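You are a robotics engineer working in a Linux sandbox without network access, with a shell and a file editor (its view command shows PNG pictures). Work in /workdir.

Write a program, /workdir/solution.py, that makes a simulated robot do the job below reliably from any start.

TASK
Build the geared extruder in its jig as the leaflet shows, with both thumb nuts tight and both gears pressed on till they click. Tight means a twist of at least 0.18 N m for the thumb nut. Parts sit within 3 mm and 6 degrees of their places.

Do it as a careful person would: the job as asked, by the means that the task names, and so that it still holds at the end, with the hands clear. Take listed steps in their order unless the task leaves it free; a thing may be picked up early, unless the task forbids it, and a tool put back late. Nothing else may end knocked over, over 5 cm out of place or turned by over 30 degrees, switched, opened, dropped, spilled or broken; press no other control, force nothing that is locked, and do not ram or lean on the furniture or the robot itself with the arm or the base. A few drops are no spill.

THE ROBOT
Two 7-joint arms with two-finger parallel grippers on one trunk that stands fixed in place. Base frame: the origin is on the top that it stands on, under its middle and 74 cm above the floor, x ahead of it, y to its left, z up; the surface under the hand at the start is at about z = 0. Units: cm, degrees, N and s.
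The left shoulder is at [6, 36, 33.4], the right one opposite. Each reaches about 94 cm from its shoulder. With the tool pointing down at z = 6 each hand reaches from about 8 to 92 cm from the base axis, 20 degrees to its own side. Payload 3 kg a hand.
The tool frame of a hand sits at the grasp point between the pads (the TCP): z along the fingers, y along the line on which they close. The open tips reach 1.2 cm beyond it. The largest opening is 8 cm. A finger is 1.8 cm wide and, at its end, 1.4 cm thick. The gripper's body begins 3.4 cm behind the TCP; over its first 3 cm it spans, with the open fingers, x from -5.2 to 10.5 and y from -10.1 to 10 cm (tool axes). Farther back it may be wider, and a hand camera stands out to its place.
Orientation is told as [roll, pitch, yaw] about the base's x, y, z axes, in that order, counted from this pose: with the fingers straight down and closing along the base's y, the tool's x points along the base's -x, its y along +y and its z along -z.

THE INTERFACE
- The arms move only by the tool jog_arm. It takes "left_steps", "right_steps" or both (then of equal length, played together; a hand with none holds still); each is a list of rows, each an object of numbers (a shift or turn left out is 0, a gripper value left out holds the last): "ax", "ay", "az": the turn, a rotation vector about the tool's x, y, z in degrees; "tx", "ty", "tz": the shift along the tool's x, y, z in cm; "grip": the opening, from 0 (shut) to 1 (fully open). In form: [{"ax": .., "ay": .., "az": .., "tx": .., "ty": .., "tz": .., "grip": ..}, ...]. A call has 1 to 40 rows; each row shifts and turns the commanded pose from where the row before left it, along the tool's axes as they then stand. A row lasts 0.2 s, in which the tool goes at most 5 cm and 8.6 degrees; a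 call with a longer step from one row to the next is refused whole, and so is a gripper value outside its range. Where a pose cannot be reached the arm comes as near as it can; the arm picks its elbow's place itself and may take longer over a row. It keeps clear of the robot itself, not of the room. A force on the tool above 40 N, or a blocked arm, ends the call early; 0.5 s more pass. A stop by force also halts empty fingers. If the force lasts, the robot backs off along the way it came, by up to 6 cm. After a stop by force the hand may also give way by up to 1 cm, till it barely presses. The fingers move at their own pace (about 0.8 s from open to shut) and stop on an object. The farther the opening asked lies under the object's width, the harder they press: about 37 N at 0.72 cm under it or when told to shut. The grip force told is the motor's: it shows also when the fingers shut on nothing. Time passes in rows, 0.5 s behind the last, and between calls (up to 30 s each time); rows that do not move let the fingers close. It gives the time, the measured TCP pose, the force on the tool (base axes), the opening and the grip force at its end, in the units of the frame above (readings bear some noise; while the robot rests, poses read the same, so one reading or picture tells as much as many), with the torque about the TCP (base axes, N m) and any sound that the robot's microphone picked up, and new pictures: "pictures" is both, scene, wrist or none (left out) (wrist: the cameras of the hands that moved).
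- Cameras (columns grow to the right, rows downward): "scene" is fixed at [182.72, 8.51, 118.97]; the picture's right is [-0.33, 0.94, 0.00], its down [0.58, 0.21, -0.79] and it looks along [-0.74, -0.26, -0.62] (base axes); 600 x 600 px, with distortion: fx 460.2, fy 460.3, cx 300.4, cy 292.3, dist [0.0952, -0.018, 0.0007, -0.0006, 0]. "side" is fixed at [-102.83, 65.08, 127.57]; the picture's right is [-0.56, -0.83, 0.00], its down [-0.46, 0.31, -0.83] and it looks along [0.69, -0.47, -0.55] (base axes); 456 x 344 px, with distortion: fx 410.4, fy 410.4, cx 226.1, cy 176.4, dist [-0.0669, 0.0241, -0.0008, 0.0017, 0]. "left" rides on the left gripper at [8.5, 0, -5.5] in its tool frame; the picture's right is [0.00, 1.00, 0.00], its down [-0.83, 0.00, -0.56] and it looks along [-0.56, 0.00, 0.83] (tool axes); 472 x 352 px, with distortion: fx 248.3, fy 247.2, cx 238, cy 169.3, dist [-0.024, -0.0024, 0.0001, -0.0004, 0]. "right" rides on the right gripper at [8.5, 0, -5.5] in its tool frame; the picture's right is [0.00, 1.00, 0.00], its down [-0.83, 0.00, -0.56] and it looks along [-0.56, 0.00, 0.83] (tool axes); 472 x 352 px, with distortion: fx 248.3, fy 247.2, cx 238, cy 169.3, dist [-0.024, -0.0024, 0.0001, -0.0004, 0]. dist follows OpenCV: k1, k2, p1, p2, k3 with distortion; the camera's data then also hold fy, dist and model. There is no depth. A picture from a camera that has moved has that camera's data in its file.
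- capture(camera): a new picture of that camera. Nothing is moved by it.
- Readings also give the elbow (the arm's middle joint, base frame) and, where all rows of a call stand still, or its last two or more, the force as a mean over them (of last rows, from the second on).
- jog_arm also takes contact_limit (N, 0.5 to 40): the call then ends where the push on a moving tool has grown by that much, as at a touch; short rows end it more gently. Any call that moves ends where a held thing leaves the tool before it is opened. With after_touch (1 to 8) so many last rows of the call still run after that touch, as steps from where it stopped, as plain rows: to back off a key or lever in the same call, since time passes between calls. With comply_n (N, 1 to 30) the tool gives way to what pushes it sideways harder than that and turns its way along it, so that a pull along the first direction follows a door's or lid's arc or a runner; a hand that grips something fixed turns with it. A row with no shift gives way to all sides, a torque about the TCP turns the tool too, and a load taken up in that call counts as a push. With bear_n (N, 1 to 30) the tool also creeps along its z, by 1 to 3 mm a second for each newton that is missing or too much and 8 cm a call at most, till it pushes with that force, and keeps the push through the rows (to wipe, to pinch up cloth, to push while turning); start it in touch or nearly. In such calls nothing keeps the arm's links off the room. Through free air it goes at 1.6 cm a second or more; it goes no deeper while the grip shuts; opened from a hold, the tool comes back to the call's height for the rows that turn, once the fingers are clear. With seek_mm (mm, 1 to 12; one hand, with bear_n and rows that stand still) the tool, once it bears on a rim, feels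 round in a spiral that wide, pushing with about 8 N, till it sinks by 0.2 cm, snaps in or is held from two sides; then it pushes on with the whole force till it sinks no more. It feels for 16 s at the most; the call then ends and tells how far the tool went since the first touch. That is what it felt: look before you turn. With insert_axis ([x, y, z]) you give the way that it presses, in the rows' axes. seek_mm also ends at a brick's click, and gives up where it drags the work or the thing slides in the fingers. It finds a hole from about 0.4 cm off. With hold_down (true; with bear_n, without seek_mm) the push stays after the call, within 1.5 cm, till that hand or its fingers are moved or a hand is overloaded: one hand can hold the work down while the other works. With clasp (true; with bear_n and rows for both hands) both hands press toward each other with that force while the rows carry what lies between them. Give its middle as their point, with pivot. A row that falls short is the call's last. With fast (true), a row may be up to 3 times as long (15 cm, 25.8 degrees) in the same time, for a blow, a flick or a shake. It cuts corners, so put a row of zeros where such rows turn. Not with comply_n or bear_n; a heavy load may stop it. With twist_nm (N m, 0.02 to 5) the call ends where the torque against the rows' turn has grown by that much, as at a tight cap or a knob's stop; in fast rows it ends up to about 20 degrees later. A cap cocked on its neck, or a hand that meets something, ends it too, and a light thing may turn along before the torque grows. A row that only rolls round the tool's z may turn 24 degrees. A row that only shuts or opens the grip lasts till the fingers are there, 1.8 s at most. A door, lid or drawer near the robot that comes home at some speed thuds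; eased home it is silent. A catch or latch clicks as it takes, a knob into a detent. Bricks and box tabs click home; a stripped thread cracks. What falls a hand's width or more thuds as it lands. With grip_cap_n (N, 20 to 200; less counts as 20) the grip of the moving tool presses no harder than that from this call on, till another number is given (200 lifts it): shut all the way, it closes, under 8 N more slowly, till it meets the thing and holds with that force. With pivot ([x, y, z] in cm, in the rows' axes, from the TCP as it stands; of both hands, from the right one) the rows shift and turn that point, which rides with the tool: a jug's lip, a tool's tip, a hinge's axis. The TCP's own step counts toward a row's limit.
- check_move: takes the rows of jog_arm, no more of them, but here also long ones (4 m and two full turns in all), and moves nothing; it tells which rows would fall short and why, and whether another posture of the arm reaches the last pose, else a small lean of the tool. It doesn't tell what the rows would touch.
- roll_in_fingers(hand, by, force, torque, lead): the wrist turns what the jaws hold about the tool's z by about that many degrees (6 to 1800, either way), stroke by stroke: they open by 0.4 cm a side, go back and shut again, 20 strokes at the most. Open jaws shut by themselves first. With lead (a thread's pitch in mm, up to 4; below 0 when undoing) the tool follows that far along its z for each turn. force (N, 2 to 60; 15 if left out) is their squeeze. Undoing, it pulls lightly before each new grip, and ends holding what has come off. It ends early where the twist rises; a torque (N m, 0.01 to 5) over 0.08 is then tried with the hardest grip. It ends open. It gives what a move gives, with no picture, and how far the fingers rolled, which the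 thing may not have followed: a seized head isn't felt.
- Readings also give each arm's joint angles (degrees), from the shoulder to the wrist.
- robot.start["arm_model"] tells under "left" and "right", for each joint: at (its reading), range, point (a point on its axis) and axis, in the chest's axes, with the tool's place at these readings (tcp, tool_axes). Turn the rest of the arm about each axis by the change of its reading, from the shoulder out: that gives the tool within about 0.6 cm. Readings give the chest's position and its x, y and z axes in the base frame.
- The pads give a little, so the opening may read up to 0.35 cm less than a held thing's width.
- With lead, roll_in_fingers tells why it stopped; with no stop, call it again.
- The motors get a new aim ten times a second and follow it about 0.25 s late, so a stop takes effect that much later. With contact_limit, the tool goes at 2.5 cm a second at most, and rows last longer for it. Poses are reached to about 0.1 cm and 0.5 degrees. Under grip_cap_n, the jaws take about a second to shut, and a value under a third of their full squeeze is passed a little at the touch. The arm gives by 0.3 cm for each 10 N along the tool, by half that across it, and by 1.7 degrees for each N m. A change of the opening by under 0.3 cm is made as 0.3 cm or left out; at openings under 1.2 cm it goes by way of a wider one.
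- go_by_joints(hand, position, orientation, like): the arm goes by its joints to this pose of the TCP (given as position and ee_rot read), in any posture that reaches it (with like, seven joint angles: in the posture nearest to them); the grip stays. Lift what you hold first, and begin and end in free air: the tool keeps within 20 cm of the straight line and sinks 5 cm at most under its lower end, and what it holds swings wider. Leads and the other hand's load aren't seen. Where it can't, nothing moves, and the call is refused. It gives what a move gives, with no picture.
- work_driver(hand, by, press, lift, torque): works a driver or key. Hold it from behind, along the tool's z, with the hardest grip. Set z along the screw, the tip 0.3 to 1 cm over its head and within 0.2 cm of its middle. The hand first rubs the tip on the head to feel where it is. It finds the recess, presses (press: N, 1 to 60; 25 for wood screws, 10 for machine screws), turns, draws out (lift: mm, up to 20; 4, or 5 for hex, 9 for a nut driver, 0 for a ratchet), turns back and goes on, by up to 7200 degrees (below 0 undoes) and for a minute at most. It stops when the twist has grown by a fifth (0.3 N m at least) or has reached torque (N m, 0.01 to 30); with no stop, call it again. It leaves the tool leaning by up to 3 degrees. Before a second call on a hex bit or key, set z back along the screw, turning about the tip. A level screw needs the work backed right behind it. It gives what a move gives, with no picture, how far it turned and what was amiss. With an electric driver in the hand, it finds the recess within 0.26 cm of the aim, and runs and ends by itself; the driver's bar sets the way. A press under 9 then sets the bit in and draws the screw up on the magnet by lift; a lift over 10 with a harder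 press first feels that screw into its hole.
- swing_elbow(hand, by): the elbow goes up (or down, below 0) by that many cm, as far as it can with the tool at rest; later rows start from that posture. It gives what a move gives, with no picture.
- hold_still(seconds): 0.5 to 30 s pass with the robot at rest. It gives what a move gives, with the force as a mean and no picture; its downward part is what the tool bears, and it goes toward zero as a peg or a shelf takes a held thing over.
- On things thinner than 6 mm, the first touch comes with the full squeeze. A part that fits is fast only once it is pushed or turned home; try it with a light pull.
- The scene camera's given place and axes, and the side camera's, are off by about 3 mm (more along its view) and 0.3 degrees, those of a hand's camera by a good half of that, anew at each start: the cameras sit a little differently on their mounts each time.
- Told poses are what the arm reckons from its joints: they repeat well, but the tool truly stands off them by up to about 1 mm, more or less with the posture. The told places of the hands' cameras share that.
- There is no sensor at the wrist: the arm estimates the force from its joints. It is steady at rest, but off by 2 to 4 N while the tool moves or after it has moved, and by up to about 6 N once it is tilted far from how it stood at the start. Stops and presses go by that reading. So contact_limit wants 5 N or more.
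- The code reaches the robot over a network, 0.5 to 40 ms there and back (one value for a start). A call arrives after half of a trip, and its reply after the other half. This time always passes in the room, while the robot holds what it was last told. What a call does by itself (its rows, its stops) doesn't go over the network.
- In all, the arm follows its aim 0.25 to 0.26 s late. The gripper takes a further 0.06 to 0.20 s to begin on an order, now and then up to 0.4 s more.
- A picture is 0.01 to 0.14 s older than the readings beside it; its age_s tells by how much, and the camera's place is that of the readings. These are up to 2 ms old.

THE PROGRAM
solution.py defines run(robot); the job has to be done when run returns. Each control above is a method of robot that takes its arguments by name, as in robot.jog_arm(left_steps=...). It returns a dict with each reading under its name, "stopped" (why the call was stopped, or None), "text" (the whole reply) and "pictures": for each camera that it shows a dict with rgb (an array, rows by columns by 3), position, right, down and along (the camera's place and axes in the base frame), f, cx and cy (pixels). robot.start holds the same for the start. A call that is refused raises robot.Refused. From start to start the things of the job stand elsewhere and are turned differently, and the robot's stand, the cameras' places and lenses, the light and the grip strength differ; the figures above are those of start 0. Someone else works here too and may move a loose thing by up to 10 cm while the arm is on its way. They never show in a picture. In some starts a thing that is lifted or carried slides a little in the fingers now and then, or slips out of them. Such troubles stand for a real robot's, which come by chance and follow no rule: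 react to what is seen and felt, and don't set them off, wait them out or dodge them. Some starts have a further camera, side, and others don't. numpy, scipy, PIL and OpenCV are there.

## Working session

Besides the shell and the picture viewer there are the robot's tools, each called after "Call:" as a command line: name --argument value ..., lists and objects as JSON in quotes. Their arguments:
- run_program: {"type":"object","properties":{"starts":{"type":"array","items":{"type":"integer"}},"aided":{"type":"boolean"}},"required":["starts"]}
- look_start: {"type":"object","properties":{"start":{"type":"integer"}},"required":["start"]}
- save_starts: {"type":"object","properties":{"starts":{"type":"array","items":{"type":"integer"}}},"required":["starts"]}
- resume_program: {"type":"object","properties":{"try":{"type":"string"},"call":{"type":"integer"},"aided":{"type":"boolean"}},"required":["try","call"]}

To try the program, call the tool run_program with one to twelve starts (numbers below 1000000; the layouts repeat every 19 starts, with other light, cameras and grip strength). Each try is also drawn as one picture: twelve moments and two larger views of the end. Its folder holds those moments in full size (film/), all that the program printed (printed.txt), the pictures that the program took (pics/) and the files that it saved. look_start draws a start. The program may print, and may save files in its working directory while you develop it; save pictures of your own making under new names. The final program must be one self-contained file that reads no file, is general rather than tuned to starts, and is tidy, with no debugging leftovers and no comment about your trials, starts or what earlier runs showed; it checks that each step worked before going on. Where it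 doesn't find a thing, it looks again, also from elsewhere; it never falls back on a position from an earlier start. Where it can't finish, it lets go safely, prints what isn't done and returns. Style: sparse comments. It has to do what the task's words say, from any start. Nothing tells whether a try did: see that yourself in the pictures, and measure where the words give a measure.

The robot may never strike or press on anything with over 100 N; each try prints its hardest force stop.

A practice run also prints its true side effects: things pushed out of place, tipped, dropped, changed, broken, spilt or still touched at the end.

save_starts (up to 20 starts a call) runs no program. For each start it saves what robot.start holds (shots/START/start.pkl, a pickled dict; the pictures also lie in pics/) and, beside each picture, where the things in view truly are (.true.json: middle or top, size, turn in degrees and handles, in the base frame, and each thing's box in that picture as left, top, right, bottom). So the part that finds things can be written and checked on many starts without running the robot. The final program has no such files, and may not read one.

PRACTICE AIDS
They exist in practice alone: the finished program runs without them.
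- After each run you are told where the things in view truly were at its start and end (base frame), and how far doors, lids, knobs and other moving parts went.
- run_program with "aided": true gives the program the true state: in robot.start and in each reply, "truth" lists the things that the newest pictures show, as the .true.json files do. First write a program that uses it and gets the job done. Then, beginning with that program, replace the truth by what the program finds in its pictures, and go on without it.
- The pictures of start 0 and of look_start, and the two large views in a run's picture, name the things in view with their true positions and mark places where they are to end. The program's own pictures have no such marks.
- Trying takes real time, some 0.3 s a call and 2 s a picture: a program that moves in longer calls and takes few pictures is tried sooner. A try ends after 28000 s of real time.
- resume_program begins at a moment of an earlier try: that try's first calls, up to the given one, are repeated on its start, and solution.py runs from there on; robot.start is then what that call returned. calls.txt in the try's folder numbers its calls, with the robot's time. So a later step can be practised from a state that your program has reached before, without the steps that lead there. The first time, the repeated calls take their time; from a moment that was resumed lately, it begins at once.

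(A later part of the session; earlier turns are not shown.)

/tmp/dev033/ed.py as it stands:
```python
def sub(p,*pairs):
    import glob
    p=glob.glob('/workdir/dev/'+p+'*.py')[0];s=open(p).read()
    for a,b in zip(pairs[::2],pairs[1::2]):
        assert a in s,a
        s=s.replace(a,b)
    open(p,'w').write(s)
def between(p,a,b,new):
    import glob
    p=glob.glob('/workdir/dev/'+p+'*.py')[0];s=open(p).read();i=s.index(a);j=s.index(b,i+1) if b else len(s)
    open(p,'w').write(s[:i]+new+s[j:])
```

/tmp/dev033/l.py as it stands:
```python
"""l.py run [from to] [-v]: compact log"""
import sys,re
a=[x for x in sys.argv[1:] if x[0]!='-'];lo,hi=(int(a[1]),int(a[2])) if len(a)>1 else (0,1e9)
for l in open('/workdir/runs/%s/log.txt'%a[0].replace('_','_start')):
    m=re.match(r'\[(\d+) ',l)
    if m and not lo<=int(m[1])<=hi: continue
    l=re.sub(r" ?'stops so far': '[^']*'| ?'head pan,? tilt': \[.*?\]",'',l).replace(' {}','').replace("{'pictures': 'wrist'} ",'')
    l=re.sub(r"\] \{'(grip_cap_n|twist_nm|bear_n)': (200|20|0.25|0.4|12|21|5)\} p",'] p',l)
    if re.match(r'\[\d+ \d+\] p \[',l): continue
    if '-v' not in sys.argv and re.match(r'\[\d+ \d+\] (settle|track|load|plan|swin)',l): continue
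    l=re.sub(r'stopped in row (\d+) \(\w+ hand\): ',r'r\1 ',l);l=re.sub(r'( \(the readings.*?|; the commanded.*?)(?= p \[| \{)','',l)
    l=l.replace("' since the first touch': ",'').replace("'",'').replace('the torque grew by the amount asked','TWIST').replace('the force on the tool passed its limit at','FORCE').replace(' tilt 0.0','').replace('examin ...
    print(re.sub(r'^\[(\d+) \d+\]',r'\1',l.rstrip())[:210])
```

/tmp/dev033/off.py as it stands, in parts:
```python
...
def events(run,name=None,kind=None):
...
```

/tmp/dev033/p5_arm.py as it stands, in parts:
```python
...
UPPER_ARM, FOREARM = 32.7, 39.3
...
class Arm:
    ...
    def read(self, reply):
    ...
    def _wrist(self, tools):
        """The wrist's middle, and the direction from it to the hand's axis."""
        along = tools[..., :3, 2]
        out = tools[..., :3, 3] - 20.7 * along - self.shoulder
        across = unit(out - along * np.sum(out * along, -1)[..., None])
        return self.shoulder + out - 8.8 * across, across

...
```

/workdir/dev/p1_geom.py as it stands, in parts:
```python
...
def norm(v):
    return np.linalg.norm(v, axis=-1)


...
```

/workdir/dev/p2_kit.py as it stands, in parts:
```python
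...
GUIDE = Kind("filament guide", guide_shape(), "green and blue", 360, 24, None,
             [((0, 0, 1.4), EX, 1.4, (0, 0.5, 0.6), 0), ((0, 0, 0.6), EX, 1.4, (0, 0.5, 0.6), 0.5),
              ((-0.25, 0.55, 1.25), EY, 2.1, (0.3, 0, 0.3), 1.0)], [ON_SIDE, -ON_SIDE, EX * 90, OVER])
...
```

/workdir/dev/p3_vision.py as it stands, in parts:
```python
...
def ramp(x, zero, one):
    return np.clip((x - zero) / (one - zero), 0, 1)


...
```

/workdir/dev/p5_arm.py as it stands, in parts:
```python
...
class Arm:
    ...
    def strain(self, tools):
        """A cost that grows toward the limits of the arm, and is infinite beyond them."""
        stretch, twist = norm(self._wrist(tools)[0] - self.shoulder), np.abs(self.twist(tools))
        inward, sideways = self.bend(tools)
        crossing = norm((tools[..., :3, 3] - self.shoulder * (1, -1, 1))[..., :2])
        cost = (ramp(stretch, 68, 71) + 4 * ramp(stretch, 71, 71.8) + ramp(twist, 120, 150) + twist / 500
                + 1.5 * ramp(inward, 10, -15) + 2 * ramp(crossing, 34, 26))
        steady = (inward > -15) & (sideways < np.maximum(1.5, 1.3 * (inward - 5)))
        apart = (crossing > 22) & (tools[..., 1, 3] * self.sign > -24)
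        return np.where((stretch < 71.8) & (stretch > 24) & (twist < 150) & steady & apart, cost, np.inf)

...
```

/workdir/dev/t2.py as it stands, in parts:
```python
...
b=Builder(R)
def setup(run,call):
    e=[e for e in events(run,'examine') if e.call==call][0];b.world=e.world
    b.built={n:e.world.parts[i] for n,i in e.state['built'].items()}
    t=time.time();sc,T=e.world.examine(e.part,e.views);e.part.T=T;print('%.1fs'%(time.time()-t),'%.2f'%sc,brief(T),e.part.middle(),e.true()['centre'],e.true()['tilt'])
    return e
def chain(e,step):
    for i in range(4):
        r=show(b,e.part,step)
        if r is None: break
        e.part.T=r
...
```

```bash
cd /workdir; sed -n 291,600p dev/p7_job.py; cat dev/mk.py; cat dev/stress.txt
```

```text
    # ---- handling

    def take(self, part, plan, grasp):
        arm, pick = self.arm, plan.pick
        up = unit(EZ - pick[:3, 1] * pick[2, 1])
        clear = np.max((apply(part.T, part.shape.corners) - pick[:3, 3]) @ up) + 1.5
        self.travel(shifted(pick, up * (clear + 1.5)))
        score, T = self.world.track(part, [arm.look()], 0.4, 1.0)
        if score < part.kind.sure:
            raise Mishap("it is no longer where it was")
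        pick, part.T = T @ inv(part.T) @ pick, T @ plan.relabel
        arm.grip(plan.gap)
        if arm.settle(shifted(pick, up * clear)):
            arm.settle(pick)
        if arm.off(pick) > 0.4:
            raise Mishap("the fingers met something beside it")
        before = arm.T
        arm.grip(0, grip_cap_n=200)
        if not -0.45 < arm.gap - plan.width < 0.25 + 0.08 * plan.width or arm.gap < 0.15:
            raise Mishap("the fingers did not close on it")
        arm.load, arm.width = part, min(arm.gap, plan.width)
        part.seat, part.worked, part.locked = None, 0, False
        arm.held = shifted(inv(grasp), apply(inv(before), pick[:3, 3]) * (1, 0, 1))
        arm.move(shifted(arm.T, up * 3), 0.6)
        self.check_load(arm.look())

    def check_load(self, view):
        """Sees how the part now lies in the fingers."""
        arm, part = self.arm, self.arm.load
        sights, axes = self.world.sights([view], part.kind, part.middle(), part), arm.T[:3, :3]
        T = refine(sights, part.T, spread=(0.03, 0.03, 0.003, 0.05, 0.1, 0.2), axes=axes, reaches=(4, 3, 2, 2, 1.5))
        _, slid = climb(sights, T, [axes[:, 1]], [axes[:, 2]], (10, 5, 2))
        slid = refine(sights, slid, spread=(0.02, 0.03, 0.3, 0.1, 5, 0.2), axes=axes)
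        if match(sights, slid)[0] > match(sights, T)[0] + 0.05:
            T = slid
        arm.held, part.T = inv(arm.T) @ T, T

    def let_go(self, wider=0.4):
        arm = self.arm
        arm.load = None
        arm.grip(arm.gap + wider)
        arm.rise(3.5)
        arm.grip(OPEN)

    def set_down(self, goal):
        arm = self.arm
        self.travel(shifted(goal @ inv(arm.held), EZ * 2))
        self.check_load(arm.look())
        tool = goal @ inv(arm.held)
        arm.settle(shifted(tool, EZ * 0.6))
        arm.feel(shifted(tool, -EZ * 0.3), 0.1)
        self.let_go(1.0)

    def hover(self, step):
        """Holds the part over its seat and looks; gives the tool's pose with which it would be seated."""
        arm, world = self.arm, self.world
        self.travel(shifted(self.seat_of(step) @ inv(arm.held), EZ * (step.entry + 2)))
        view = arm.look()
        self.check_load(view)
        world.follow_frame([view])
        return self.seat_of(step) @ inv(arm.held)

    def caught(self):
        """Whether the held part is stopped on both sides, and so has gone onto its pin or stud."""
        arm, here, stops = self.arm, self.arm.T, []
        for side in (1, -1):
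            if arm.feel(here @ pose(EY * 0.55 * side), 0.05):
                stops.append(arm.T)
        arm.feel(blend(*stops, 0.5) if len(stops) == 2 else here, 0.1)
        return len(stops) == 2

    def insert(self, step):
        """Lowers the held part to its seat, and feels for the way in if it does not go straight in."""
        arm = self.arm
        deep = step.short + np.clip(0.45 * (step.entry - step.short), 0.17, 0.4)
        widths = {NUT: (2,), SPRING: ()}.get(step.kind, (3, 4))
        for attempt in range(3):
            tool, found = self.hover(step), False
            if arm.settle(shifted(tool, EZ * (step.entry + 0.35))):
                arm.feel(shifted(arm.T, EZ * (tool[2, 3] + (step.short or -0.2) - arm.T[2, 3])), 0.12)
            for width in widths:
                if deep < arm.T[2, 3] - tool[2, 3] < step.entry + 0.4:
                    found = arm.jog([{}] * 3, bear_n=9, seek_mm=width)["stopped"]
                    if not found:
                        arm.jog([{}] * 5, bear_n=1)
                        break
            away = arm.T[:3, 3] - tool[:3, 3]
            if norm(away[:2]) < 0.6 and away[2] > -0.4:
                if away[2] < deep + 0.03 or (found and step.kind is NUT) or (sticks(step) and self.caught()):
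                    return
                if step.kind is SPRING and attempt and away[2] < step.entry + 0.25:
                    return
            arm.rise(step.entry + 2 - away[2])
        raise Mishap("it does not go in")

    def nudge(self, part):
        """Slides a part that the fingers cannot get round to a freer place."""
        relief = self.world.relief(part)
        options = [(-cost - 3 * self.bother(arm), arm, *way) for arm in self.arms
                   for cost, *way in pushes(part, arm, relief)]
        if not options:
            raise Mishap("the fingers cannot get at it")
        _, arm, start, end = best_of(options)
        self.use(arm)
        self.reach_down(start, 0, 2)
        arm.feel(end, 0.3)
        part.T = shifted(part.T, (arm.T - start)[:3, 3] * 0.9)
        arm.feel(shifted(arm.T, unit((start - end)[:3, 3]) * 0.5))
        arm.rise(6)
        arm.grip(OPEN)

    def fetch(self, part, step):
        """Puts the part in, or else down in a way in which it can be taken better."""
        plan, grasp, rest = self.plan(part, step, self.arms)
        if plan.arm not in (None, self.arm):
            self.use(plan.arm)
            if not self.study(part):
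                raise Mishap("it is no longer where it was")
            plan, grasp, rest = self.plan(part, step, [self.arm])
        if np.isinf(plan.cost):
            self.nudge(part)
            return
        self.shunned.append(plan.pick)
        self.take(part, plan, grasp)
        self.shunned.pop()
        if rest is not None:
            self.set_down(rest)
            return
        self.arm.clicked = False
        self.insert(step)
        if step.kind is NUT:
            self.arm.jog([{"az": STROKE / 14}] * 14, bear_n=5)
        self.let_go(0.7 if step.kind is NUT else 0.4)

    # ---- finishing

    def reach_down(self, tool, gap, clear):
        """Comes down to a pose from this far above it, with the fingers at this opening."""
        arm = self.arm
        self.travel(shifted(tool, EZ * (clear + 1.5)))
        arm.grip(gap)
        if arm.settle(shifted(tool, EZ * clear)):
            arm.settle(tool)
        if arm.off(tool) > 0.5:
            raise Mishap("the fingers met something on their way down")

    def press(self, part, step, proud):
        arm, (point, gap, force) = self.arm, step.press
        self.reach_down(self.seat_of(step) @ pose(np.add(point, EZ * (1.5 + max(proud, 0))), DOWN), gap, 0)
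        for push in range(LIGHT, force + 1, 9):
            arm.jog([{}] * 9, bear_n=push)
        if step.kind in LOCKING and not arm.clicked:
            arm.jog([{"tz": 0.04}] * 4)
        arm.jog([{}] * 9, bear_n=1)
        part.worked, part.locked = part.worked + 1, arm.clicked
        arm.rise(3)
        arm.grip(OPEN)

    def tighten(self, part, step, proud):
        """Runs the nut down stroke by stroke, till it withstands a twist well over the one asked for."""
        arm, seat = self.arm, self.seat_of(step) @ pose(np.add(step.tips[0], EZ * 1.2), DOWN)
        self.reach_down(shifted(seat, EZ * max(proud, 0)), 3.3, 1.6)
        snug = False
        for _ in range(32):
            away = apply(inv(arm.T), seat[:3, 3] + EZ * max(proud, 0.05))
            back = (yaw_of(arm.T @ inv(seat)) - STROKE / 2) / 6
            arm.jog([{"grip": 3.3 / OPEN}, dict(zip(ROW, away.tolist()))] + [{"az": back}] * 6 + [{}, {"grip": 0}],
                    grip_cap_n=200 if snug else 20)
            if abs(arm.gap - step.width) > 0.5:
                raise Mishap("it is not between the fingers")
            rows, twist = (40, TIGHT) if snug else (6, SNUG)
            resisted = "torque" in str(arm.jog([{"az": STROKE / rows}] * rows, twist_nm=twist)["stopped"])
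            part.locked = snug and resisted
            if part.locked:
                break
            snug = resisted
            proud -= LEAD * (STROKE / 2 - yaw_of(arm.T @ inv(seat))) / 360
        part.worked += 1
        self.let_go(0.9)

    def square_idler(self):
        """Swings the idler arm clear of the spring's place, by closing the fingers loosely round its paddle."""
        idler = self.world.frame.T @ pose((*PIVOT, DECK), yaw=-2.4)
        self.reach_down(idler @ pose((-0.06, 5.95, 2.5), tool_axes(-90)), 4.0, 1.2)
        self.arm.jog([{"grip": gap / OPEN} for gap in np.linspace(3.5, 1.45, 6).tolist()] + [{}])
        self.let_go(1.0)

    def centre_spring(self, part, step):
        """Slides a spring that leans on one end into its channel, by closing the fingers loosely round it."""
        self.square_idler()
        tool = shifted(self.seat_of(step) @ grasps_for(step)[0], EZ * (step.short + 0.12))
        aside = float(np.clip(apply(inv(tool), part.middle())[1], -0.3, 0.3))
        self.reach_down(tool @ pose(EY * aside), 3.6, 1.7)
        self.arm.jog([{"ty": -aside / 4, "grip": gap / OPEN} for gap in (3.1, 2.7, 2.3, 1.9)] + [{}])
        self.let_go(0.7)
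        part.worked += 1

    def right_guide(self):
        """Strokes the filament guide upright by its fitting, which stands out from under the cover."""
        arm, tool = self.arm, self.world.frame.T @ pose((SOCKET[0], SOCKET[1] + 1.5 - OPEN / 2, DECK + 2.6), DOWN)
        self.reach_down(tool @ pose((0, 0.3, -0.2)), OPEN, 3.5)
        arm.settle(tool @ pose((0, 0.7, 0.1)))
        arm.settle(tool @ pose((0, 0.7, 0.9)))
        arm.feel(arm.T @ pose(EY * -0.45), 0.05)
        arm.move(tool, 0.08)
        arm.move(tool @ pose(EY * 0.35), 0.05)
        arm.rise(5)

    def advance(self, part, step):
        """Brings the part, as just seen, one move nearer to being built in; tells whether it already is."""
        _, proud, angle = misfit(part, self.seat_of(step))
        inside = self.entered(part, step) and angle < 15
        seated = inside and proud < 0.25 and angle < 10
        stuck = inside and sticks(step) and (proud < step.entry - 0.12 or step.kind is NUT)
        fast = seated and (part.locked or step.kind not in LOCKING)
        due = inside and part.worked < (1 if fast else 2 + stuck)
        if inside and step.kind is IDLER and not -4.5 < yaw_of(inv(self.world.frame.T) @ part.T) < 0.6:
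            self.square_idler()
        elif due and step.kind is NUT:
            self.tighten(part, step, proud)
        elif due and step.press and (sticks(step) or proud > 0.18):
            self.press(part, step, proud)
        elif seated:
            return True
        elif stuck:
            raise Mishap("it sticks short of its seat")
        elif step.kind is SPRING and self.entered(part, step) and part.worked < 2:
            self.centre_spring(part, step)
        elif step.kind is GUIDE and "cover plate" in self.built:
            self.right_guide()
        else:
            self.fetch(part, step)
        return False

    # ---- the whole

    def locate(self, part, step):
        """Looks closely at the part, or at any that the step can use; searches if it is not there."""
        if part not in self.world.parts:
            seat = self.seat_of(step)[:3, 3]
            part = min(self.world.loose(step.kind), key=lambda p: norm(p.middle() - seat), default=None)
        if part is None:
            return self.search(step.kind)
        if not self.entered(part, step):
            part.T = shifted(part.T, EZ * min(0, self.world.relief(part).lifts(apply(part.T, part.shape.wire))[0]))
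            self.use(self.plan(part, step, self.arms)[0].arm or self.arm)
        return part if self.study(part) else self.search(step.kind, part.middle())

    def recover(self):
        """Puts down what the hand still holds, and gets the hand clear."""
        arm, part = self.arm, self.arm.load
        if part:
            try:
                arm.rise(3)
                self.set_down(World.resting(part.kind, self.free_places(part)[0], part.T[:3, :3], BOARD))
                return
            except (Mishap, self.robot.Refused) as mishap:
                print(f"{part.kind.name}: {mishap}")
        self.let_go(0.6)
        arm.untangle()

    def withdraw(self):
        for _ in range(3):
            try:
                if self.arm.load or self.arm.gap < OPEN - 0.5:
                    self.recover()
                return self.travel(self.arm.home)
            except (Mishap, self.robot.Refused) as mishap:
                print(f"Withdrawing: {mishap}")

    def build(self, step):
        part, mishaps, self.shunned = self.built.pop(step.name, None), 0, []
        for _ in range(20):
            try:
                part = self.locate(part, step)
                if self.advance(part, step):
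                    part.seat = inv(self.world.frame.T) @ part.T
                    self.built[step.name] = part
                    return
            except (Mishap, self.robot.Refused) as mishap:
                print(f"{step.name}: {mishap}")
                self.recover()
                mishaps += 1
                if mishaps > 7:
                    break
                if mishaps % 3 == 0 and part in self.world.loose() and not self.entered(part, step):
                    self.world.parts.remove(part)  # it may have been mistaken
        raise Mishap(f"the {step.name} could not be built in")


def run(robot):
    builder = Builder(robot)
    try:
        builder.find_kit()
        for name in ORDER:
            builder.build(STEPS[name])
    except Exception as error:
        print(f"Stopped: {error}.")
    builder.withdraw()
    faults = [f"the {name} is not built in" for name in STEPS if name not in builder.built]
    faults += [f"the {name} {LOCKING[p.kind]}" for name, p in builder.built.items() if p.kind in LOCKING and not p.locked]
    print(f"Not done: {'; '.join(faults)}." if faults else "The extruder is built.")
"""mk.py [final] [stop=N] [state=runs/x/stateNNN.pkl] [exp=file]"""
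import sys,glob,base64,zlib
a=dict((x.split('=')+[1])[:2] for x in sys.argv[1:])
s=''.join(open(f).read() for f in sorted(glob.glob('/workdir/dev/p[0-9]_*.py')))
if 'final' not in a:
    s+=open('/workdir/dev/dbg.py').read()+'LIMIT=%s\n'%a.get('limit',4500)+'STOP=%s\nSTATE=%r\n'%(a.get('stop',99),base64.b64encode(zlib.compress(open(a['state'],'rb').read())) if 'state' in a else None)+open('/workdir/dev/hooks.py').read()
    if 'exp' in a: s+=open(a['exp']).read()
open('/workdir/solution.py','w').write(s);compile(s,'solution','exec');print(len(s.splitlines()),'lines')
import os,runpy,ast,builtins
os.chdir('/tmp');g=runpy.run_path('/workdir/solution.py');t=ast.parse(s)
stored={n.id for n in ast.walk(t) if isinstance(n,ast.Name) and not isinstance(n.ctx,ast.Load)}|{n.arg for n in ast.walk(t) if isinstance(n,ast.arg)}|{n.name for n in ast.walk(t) if isinstance(n,(ast.FunctionDef,ast.ExceptHandler))}
bad={n.id for n in ast.walk(t) if isinstance(n,ast.Name)}-stored-set(g)-set(dir(builtins))-{'experiment'}
attrs=stored|{n.attr for n in ast.walk(t) if isinstance(n,ast.Attribute) and isinstance(n.ctx,ast.Store)}
bad|={n.attr for n in ast.walk(t) if isinstance(n,ast.Attribute) and ast.unparse(n.value) in('self','arm','self.arm','world','self.world','part')}-attrs
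print('loads; undefined:',bad)
# practice only: lets parts fall on purpose to exercise the recovery, tips the guide, and watches the leaflet
RNG = np.random.default_rng(); DROPPED = set(); P_DROP = 0.6
@hook(Builder, 'go')
def _(orig, b, poses):
    a = b.arm
    if a.load and D['order'] not in DROPPED and len(poses) > 12:
        DROPPED.add(D['order'])
        if RNG.random() < P_DROP:
            n = int(RNG.integers(3, len(poses) - 5)); name = a.load.kind.name
            steps = [inv(p) @ q for p, q in zip([a.T] + poses, poses[:n + 2])]
            rows = [dict(zip(ROW, np.r_[s[:3, 3], rotvec(s)].tolist())) for s in steps]
            rows[n - 1]['grip'] = min(1, (a.gap + 1.5) / 8)
            part, a.load = a.load, None
            for k in range(0, len(rows), 40): a.jog(rows[k:k + 40])
            log('DROP', name, a.T[:3, 3]); a.load = part; a.grip(0)
    return orig(b, poses)
@hook(Builder, 'build')
def _(orig, b, step):
    if D.get('order') == 10 and 'filament guide' in b.built and 'cover plate' in b.built:
        log('TIP'); tool = b.world.frame.T @ pose((SOCKET[0], SOCKET[1] + 1.15 - OPEN / 2, DECK + 2.25), DOWN)
        b.reach_down(shifted(tool, EZ * 0.8), OPEN, 3.5); b.arm.feel(tool, 0.1); b.arm.rise(5)
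    try: return orig(b, step)
    except Exception as e: print('FAILED', step.name, repr(e)[:60])
@hook(Arm, 'jog')
def _(orig, a, rows, **k):
    r = orig(a, rows, **k)
    if a.side == 'right' and a.elbow[2] < 42 and 'pictures' not in k:
        keep_t = D['truth']; a.robot.capture(camera='scene')
        log('LEAF', a.elbow, a.T[:3, 3].round(), np.rint(a.joints).astype(int), [t['centre'] for t in D['truth'] if t['name'] == 'extruder leaflet']); D['truth'] = keep_t
    return r
```

```bash
cd /workdir; grep -h LEAF runs/033_start61/log.txt | awk '{print}' | cut -c1-170 | awk 'NR%4==1' | head -40; cat dev/t2.py; cat dev/dbg.py; cat dev/hooks.py
```

```text
[197 484] LEAF [37.39 -31.01 41.0] [81. -17. 6.] [5 62 14 63 -15 57 -119] []
[206 492] LEAF [37.8 -30.8 38.61] [81. -17. 2.] [6 67 13 60 -15 55 -119] []
[225 519] LEAF [37.61 -30.79 39.8] [81. -17. 4.] [6 64 14 61 -15 56 -118] []
[246 564] LEAF [34.41 -22.18 41.8] [76. -3. 8.] [27 60 -3 61 3 59 24] []
[257 579] LEAF [35.69 -23.89 39.4] [76. -3. 4.] [20 65 9 60 -10 56 -47] []
[293 649] LEAF [34.29 -22.1 41.9] [71. 4. 8.] [22 61 15 63 -16 58 -42] []
[304 664] LEAF [34.69 -21.5 39.21] [71. 4. 2.] [24 66 13 62 -15 54 -97] []
[372 840] LEAF [37.0 -27.51 39.1] [82. -1. 6.] [11 66 19 67 -35 21 -156] []
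[383 859] LEAF [36.3 -24.5 29.22] [86. 1. 2.] [18 83 9 48 -25 5 -165] []
exec(open('/workdir/dev/off.py').read())
import time
class R: start=pickle.load(open('/workdir/shots/0/start.pkl','rb'))
def show(b,part,step):
    t=time.time();p,g,rest=b.plan(part,STEPS[step],b.arms)
    print(step,part.middle(),'%.1fs'%(time.time()-t),'NONE' if p.arm is None else ('%.2f'%p.cost,p.arm.side,'w %.1f lean %.0f'%(p.width,lean_of(p.pick)),'tips',apply(g,EZ*1.2),'direct' if rest is None else brief(rest)))
    return rest
b=Builder(R)
def setup(run,call):
    e=[e for e in events(run,'examine') if e.call==call][0];b.world=e.world
    b.built={n:e.world.parts[i] for n,i in e.state['built'].items()}
    t=time.time();sc,T=e.world.examine(e.part,e.views);e.part.T=T;print('%.1fs'%(time.time()-t),'%.2f'%sc,brief(T),e.part.middle(),e.true()['centre'],e.true()['tilt'])
    return e
def chain(e,step):
    for i in range(4):
        r=show(b,e.part,step)
        if r is None: break
        e.part.T=r
if __name__=='__main__':
  for run,call in (('030_start21',118),('030_start21',137),('030_start34',109),('030_start34',148)): chain(setup(run,call),'idler arm')


# ================================================================ development hooks
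import pickle, time, base64, zlib, traceback
from PIL import Image
np.set_printoptions(precision=2, suppress=True, linewidth=200)
D = dict(calls=0, truth={}, n=0, t0=time.time(), clock=0, b=None)
NM = {'motor': 'extruder motor', 'bearing': 'sealed bearing', 'spring': 'idler spring'}
KINDS = {k.name: k for k in WANTED}
LOG = open('log.txt', 'w', buffering=1); EVENTS = []
def log(*a): print('[%d %.0f]' % (D['calls'], D['clock']), ' '.join(' '.join(map(str, a)).split()).replace('[ ', '[').replace(' ]', ']').replace(',', ''), file=LOG)
class Spy:
    def __init__(s, r):
        s.r = r; s.start = dict(r.start); s.Refused = r.Refused
        if STATE: s.start['pictures'] = {k: dict(position=[0, 0, 0], right=EX, down=EY, along=EZ) for k in ('left', 'right')}
    def __getattr__(s, name):
        def call(**k):
            o = getattr(s.r, name)(**k); D['calls'] += 1; D['clock'] = o.get('clock', D['clock']); D['last'] = o
            tr = o.get('truth')
            if tr and o.get('pictures'): D['truth'] = tr['things'] if isinstance(tr, dict) else tr
            known = ('stops so', 'stopped', 'text', 'clock', 'pictures', 'truth', 'chest', 'head')
            std = ('position', 'ee_rot', 'ft_force', 'wrist_torque', 'finger_gap', 'grasp_force', 'joint angles', 'elbow')
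            extra = {a: b for a, b in o.items() if not a.startswith(known) and not a.endswith(std) and 'mean' not in a and 'joints allow' not in a}
            if o['stopped'] or extra or 'seek_mm' in k or k.get('bear_n') in (1, 30) or name != 'jog_arm':
                if name == 'swing_elbow': extra = {}
                h = k.get('hand') or ('left' if 'left_steps' in k else 'right')
                log('   ', name[:4] * (name != 'jog_arm'), {a: b for a, b in k.items() if 'steps' not in a and (a, b) != ('contact_limit', 6)} or '', ('TOUCH' if 'as much as was asked' in o['stopped'] else 'SANK' if 'it sank' in o['stopped'] else 'STOP:' + o['stopped'][:150]) if o['stopped'] else '', {a[-22:]: b for a, b in extra.items()} or '',
                    'p', o.get(h + '_position'), 'F', o.get(h + '_ft_force'), 'Tz', o.get(h + '_wrist_torque', [0] * 3)[2], 'gap', o.get(h + '_finger_gap'), o.get(h + '_joint angles') if 'reach' in str(extra) else '')
            for a in D['b'].arms if D['b'] else ():
                if a.side + '_steps' in k or k.get('hand') == a.side:
                    a.read(o); u = unit(a._wrist(a.T)[0] - a.shoulder); sw = angle_between(np.cross(u, EZ), np.cross(u, a.elbow - a.shoulder))
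                    if sw > 30 or abs(a.joints[4]) > 60: log('ELBOW', a.side, '%.0f' % sw, a.T[:3, 3].round(), 'bend %.0f %.0f' % a.bend(a.T), np.rint(a.joints).astype(int))
            return o
        return call
def snap(tag, views, bodies, centre=None, size=130):
    D['n'] += 1; ims = []
    W = D['b'].world
    for v in views:
        im = cv2.resize(v.image.clip(0, 255).astype(np.uint8), None, fx=2, fy=2, interpolation=cv2.INTER_CUBIC)
        for (b, T), col in zip(bodies, ((0, 255, 255), (255, 0, 255), (0, 255, 0))):
            for p in Sight(v, b.kind, b.middle(), [o for o in W.bodies(b) if o.kind is not COVER], 8).edges(T)[1]:
                x, y = np.rint((p + .5) * 2 - .5).astype(int); im[y:y + 2, x:x + 2] = col
        c = (v.project(apply(bodies[0][1], bodies[0][0].shape.middle())).clip(size, v.size - size) * 2).astype(int)
        ims.append(im[c[1] - 2 * size:c[1] + 2 * size, c[0] - 2 * size:c[0] + 2 * size])
    if ims: Image.fromarray(np.concatenate(ims, 1)).save('d%03d_%s.jpg' % (D['calls'], tag), quality=88)
def brief(T): return '%s yaw %.1f tilt %.1f' % (T[:3, 3], yaw_of(T), angle_between(EZ, T[:3, 2]))
def terr(kind, T):
    c = [t for t in D['truth'] if t['name'] == NM.get(kind.name, kind.name)]
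    if not c: return ''
    m = apply(T, kind.shape.middle()); t = min(c, key=lambda t: norm(m - t['centre']))
    return '| true %s yaw %s tilt %s err %s' % (t['centre'], t.get('yaw'), t.get('tilt'), m - t['centre'])
def hook(cls, name):
    def deco(f):
        orig = getattr(cls, name)
        setattr(cls, name, lambda *a, **k: f(orig, *a, **k))
    return deco
def dump(b):
    w = b.world
    return dict(calls=D['calls'], frame=w.frame.T, board=w.board.T, leaflet=w.leaflet.T, arm=b.arms.index(b.arm),
                parts=[(p.kind.name, p.T, p.seat) for p in w.parts], built={n: w.parts.index(p) for n, p in b.built.items()}, order=D.get('order', 0), worked=[p.worked for p in w.parts], locked=[p.locked for p in w.parts],
                arms=[(a.mount, a.calibrated, a.woods, w.parts.index(a.load) if a.load else None, a.held) for a in b.arms])
def restore(b, s):
    w = b.world = World(s['frame']); w.board.T = s['board']; w.leaflet.T = s['leaflet']; b.arm = b.arms[s['arm']]; D['calls'] = s['calls']
    for n, T, seat in s['parts']:
        w.parts.append(Body(KINDS[n], T)); w.parts[-1].seat = seat
    b.built = {n: w.parts[i] for n, i in s['built'].items()}; D['skip'] = s['order']
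    for p, p.worked in zip(w.parts, s['worked']): pass
    for p, p.locked in zip(w.parts, s.get('locked', s['worked'])): pass
    for a, (a.mount, a.calibrated, a.woods, load, a.held) in zip(b.arms, s['arms']):
        a.load = None if load is None else w.parts[load]
    b.arm.width = b.arm.gap
def keep(b): pickle.dump(dump(b), open('state%03d.pkl' % D['calls'], 'wb'))
#HOOKS
_print = print
def print(*a, **k):
    if 'file' not in k: log('PRINT', *a)
    _print(*a, **k)
@hook(Builder, '__init__')
def _(orig, b, robot): orig(b, robot); D['b'] = b
@hook(Arm, 'look')
def _(orig, a):
    v = orig(a); v.meta = (D.setdefault('pics', 0), a.T, a.gap, a.side, np.median(a.woods, 0)); D['pics'] += 1; return v
def event(name, part, views):
    b = D['b']; EVENTS.append((name, b.world.parts.index(part) if part in b.world.parts else getattr(part, 'name', None), [v.meta for v in views], dump(b), D['truth']))
@hook(Builder, 'advance')
def _(orig, b, part, step):
    if b.entered(part, step): log('MISFIT', np.array(misfit(part, b.seat_of(step))), 'kit', brief(inv(b.world.frame.T) @ part.T))
    return orig(b, part, step)
@hook(Builder, 'locate')
def _(orig, b, *a):
    keep(b); pickle.dump(EVENTS, open('events.pkl', 'wb'))
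    if time.time() - D['t0'] > LIMIT: log('TIME LIMIT'); raise SystemExit
    return orig(b, *a)
for _n in ('press', 'tighten', 'square_idler', 'centre_spring', 'right_guide', 'recover', 'search', 'caught', 'set_down', 'nudge'):
    @hook(Builder, _n)
    def _(orig, b, *a, n=_n): log('>>', n); return orig(b, *a)
@hook(World, 'examine')
def _(orig, w, part, views):
    event('examine', part, views)
    sc, T = orig(w, part, views); log('examine', part.kind.name, '%.2f' % sc, brief(T), terr(part.kind, T)); snap('ex', views, [(part, T)]); return sc, T
@hook(World, 'spot')
def _(orig, w, kind, *a, **k):
    event('spot', kind, a[0]); sc, T = orig(w, kind, *a, **k); log('spot', kind.name, '%.2f' % sc, brief(T) if T is not None else None); return sc, T
@hook(World, 'track')
def _(orig, w, body, views, *a, **k):
    event('track', body, views); sc, T = orig(w, body, views, *a, **k); log('track', body.kind.name, '%.2f' % sc, 'moved', T[:3, 3] - body.T[:3, 3], '%.1f' % yaw_of(T @ inv(body.T)))
    load = D['b'].arm.load
    snap('tr', views, ([(load, load.T)] if load else []) + [(body, T)]); return sc, T
@hook(Arm, 'feel')
def _(orig, a, T, *r):
    o = orig(a, T, *r); D.setdefault('errs', []).append(np.rint(np.r_[(a.T[:3, 3] - T[:3, 3]) * 100, norm(rotvec(a.T @ inv(T))) * 10]).astype(int).tolist()); return o
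@hook(Arm, 'settle')
def _(orig, a, *r):
    D['errs'] = []; o = orig(a, *r); log('settle', *D['errs']); return o
@hook(Builder, 'calibrate')
def _(orig, b, *r):
    orig(b, *r); log('calibrated', b.arm.side, brief(b.world.frame.T), 'mount', b.arm.mount[:3, 3])
@hook(Builder, 'plan')
def _(orig, b, *a):
    p, g, rest = orig(b, *a)
    if p.arm is None: log('plan NONE'); return p, g, rest
    log('plan %.2f' % p.cost, p.arm.side, 'gap %.1f yaw %.0f lean %.0f' % (p.gap, yaw_of(p.pick[:3, :3] @ DOWN), lean_of(p.pick)), 'direct' if rest is None else 'tips %s via ' % apply(g, EZ * 1.2) + brief(rest)); return p, g, rest
@hook(Builder, 'check_load')
def _(orig, b, view):
    a = b.arm; event('load', a.load, [view]); h = a.held; r = orig(b, view); p = a.load; m = p.shape.middle()
    log('load gap %.2f' % a.gap, 'score %.2f' % match(b.world.sights([view], p.kind, p.middle(), p), p.T)[0], 'change', apply(a.held, m) - apply(h, m), rotvec(a.held @ inv(h)), terr(p.kind, p.T)); snap('ld', [view], [(p, p.T)]); return r
@hook(Builder, 'insert')
def _(orig, b, step, *a):
    keep(b); r = orig(b, step, *a); log('inserted', r, 'at', brief(inv(b.seat_of(step)) @ b.arm.T @ b.arm.held)); return r
@hook(Builder, 'build')
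def _(orig, b, step):
    D['order'] = D.get('order', -1) + 1
    if D['order'] < D.get('skip', 0): return
    if D['order'] >= STOP: raise SystemExit
    log('=== STEP', D['order'], step.name, 'real %.0f' % (time.time() - D['t0'])); return orig(b, step)
@hook(Builder, 'find_kit')
def _(orig, b):
    if STATE: restore(b, pickle.loads(zlib.decompress(base64.b64decode(STATE))))
    else: orig(b)
    if 'experiment' in globals(): experiment(b); raise SystemExit
for _n in ('build', 'find_kit'):
    @hook(Builder, _n)
    def _(orig, b, *a):
        try: return orig(b, *a)
        except Mishap: raise
        except Exception: traceback.print_exc(file=LOG); raise
_run = run
def run(robot):
    try: _run(Spy(robot))
    except SystemExit: pass
    except Exception as e: traceback.print_exc(file=LOG); print(repr(e))
    pickle.dump(EVENTS, open('events.pkl', 'wb')); print('built', len(D['b'].built))
    if D['b'].world: keep(D['b'])
    log('END real %.0f cpu %.0f' % (time.time() - D['t0'], time.process_time()), 'built', len(D['b'].built))
```

```bash
cd /workdir; cat > /tmp/e.py <<'EOF'
exec(open('dev/ed.py').read())
sub('p5','''        stretch, twist = norm(self._wrist(tools)[0] - self.shoulder), np.abs(self.twist(tools))
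''','''        wrist = self._wrist(tools)[0] - self.shoulder
        stretch, twist = norm(wrist), np.abs(self.twist(tools))
        elbow = (wrist[..., 2] + np.sqrt(np.maximum((UPPER_ARM + FOREARM) ** 2 - stretch ** 2, 0))) * 0.45
''','''                + 1.5 * ramp(inward, 10, -15) + 2 * ramp(crossing, 34, 26))
''','''                + 1.5 * ramp(inward, 10, -15) + 2 * ramp(crossing, 34, 26))
        if self.side == "right":  # this arm reaches over the leaflet
            cost = cost + 3 * ramp(elbow, 2, -3)
''')
EOF
python3 /tmp/e.py; python3 dev/mk.py final; python3 dev/l.py 033_61 360 390 | cut -c1-200; cat > /tmp/t.py <<'EOF'
exec(open('/workdir/dev/t2.py').read().split("if __name__")[0])
for e in events('033_start61','examine'):
    if 365<e.call<382:
        e=setup('033_start61',e.call); 
        for a in b.arms:a.calibrated=True
        b.arm=b.arms[1]; chain(e,'filament guide' if e.part.kind is GUIDE else e.part.kind.name)
EOF
python3 /tmp/t.py
```

```text
1832 lines
loads; undefined: set()
366 ex spring 0.59 [42.18 7.91 3.45] yaw -2.0 tilt 15.0 | true [42.2 7.9 3.6] yaw 0.0 tilt 14 err [-0.02 0.01 -0.15]
366 MISFIT [0.05 -0.15 1.79] kit [-5.59 1.95 2.65] yaw -1.8 tilt 15.0
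366 === STEP 7 filament guide real 1753
369 capt {camera: scene} {taken: } p None F None Tz 0 gap None
369 LEAF [35.59 -23.81 39.89] [82. -1. 7.] [21 64 5 68 -10 18 -89] []
372 capt {camera: scene} {taken: } p None F None Tz 0 gap None
372 LEAF [37.0 -27.51 39.1] [82. -1. 6.] [11 66 19 67 -35 21 -156] []
374 ex filament guide 0.61 [85.65 0.55 0.07] yaw 115.8 | true [85.1 0.2 1.0] yaw -64.0 tilt 0 err [0.09 0.13 0.07]
376 capt {camera: scene} {taken: } p None F None Tz 0 gap None
376 LEAF [36.71 -24.9 32.51] [86. 1. 5.] [18 77 10 54 -26 5 -165] []
379 capt {camera: scene} {taken: } p None F None Tz 0 gap None
379 LEAF [36.71 -24.79 32.42] [86. 1. 5.] [18 77 9 54 -26 5 -165] []
381 capt {camera: scene} {taken: } p None F None Tz 0 gap None
381 LEAF [36.5 -24.6 31.1] [86. 1. 4.] [18 80 8 52 -26 4 -164] []
383 capt {camera: scene} {taken: } p None F None Tz 0 gap None
383 LEAF [36.3 -24.5 29.22] [86. 1. 2.] [18 83 9 48 -25 5 -165] []
385 capt {camera: scene} {taken: } p None F None Tz 0 gap None
385 LEAF [36.31 -24.49 29.09] [86. 1. 2.] [19 83 8 48 -25 5 -164] []
387 capt {camera: scene} {taken: } p None F None Tz 0 gap None
387 LEAF [36.61 -24.71 32.49] [86. 0. 5.] [18 77 8 54 -26 5 -162] []
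388 >> set_down
4.7s 0.59 [42.18  7.91  3.45] yaw -2.0 tilt 15.0 [42.18  7.91  3.45] [42.2, 7.9, 3.6] 14
spring [42.18  7.91  3.45] 193.3s NONE
7.5s 0.64 [85.65  0.55  0.07] yaw 115.8 tilt 0.0 [85.19  0.33  1.07] [85.1, 0.2, 1.0] 0
filament guide [85.19  0.33  1.07] 7.6s ('8.66', 'right', 'w 1.4 lean 45', 'tips', array([ 0.  , -0.81,  1.01]), '[33.73 -6.5   0.8 ] yaw 0.0 tilt 0.0')
filament guide [33.73 -5.98  1.8 ] 0.1s ('0.39', 'right', 'w 1.4 lean 0', 'tips', array([ 0.  , -0.25,  1.5 ]), 'direct')
```

```bash
cd /workdir; python3 dev/mk.py final; rm -rf /tmp/dev034; cp -r dev /tmp/dev034
```

```text
1832 lines
loads; undefined: set()
```

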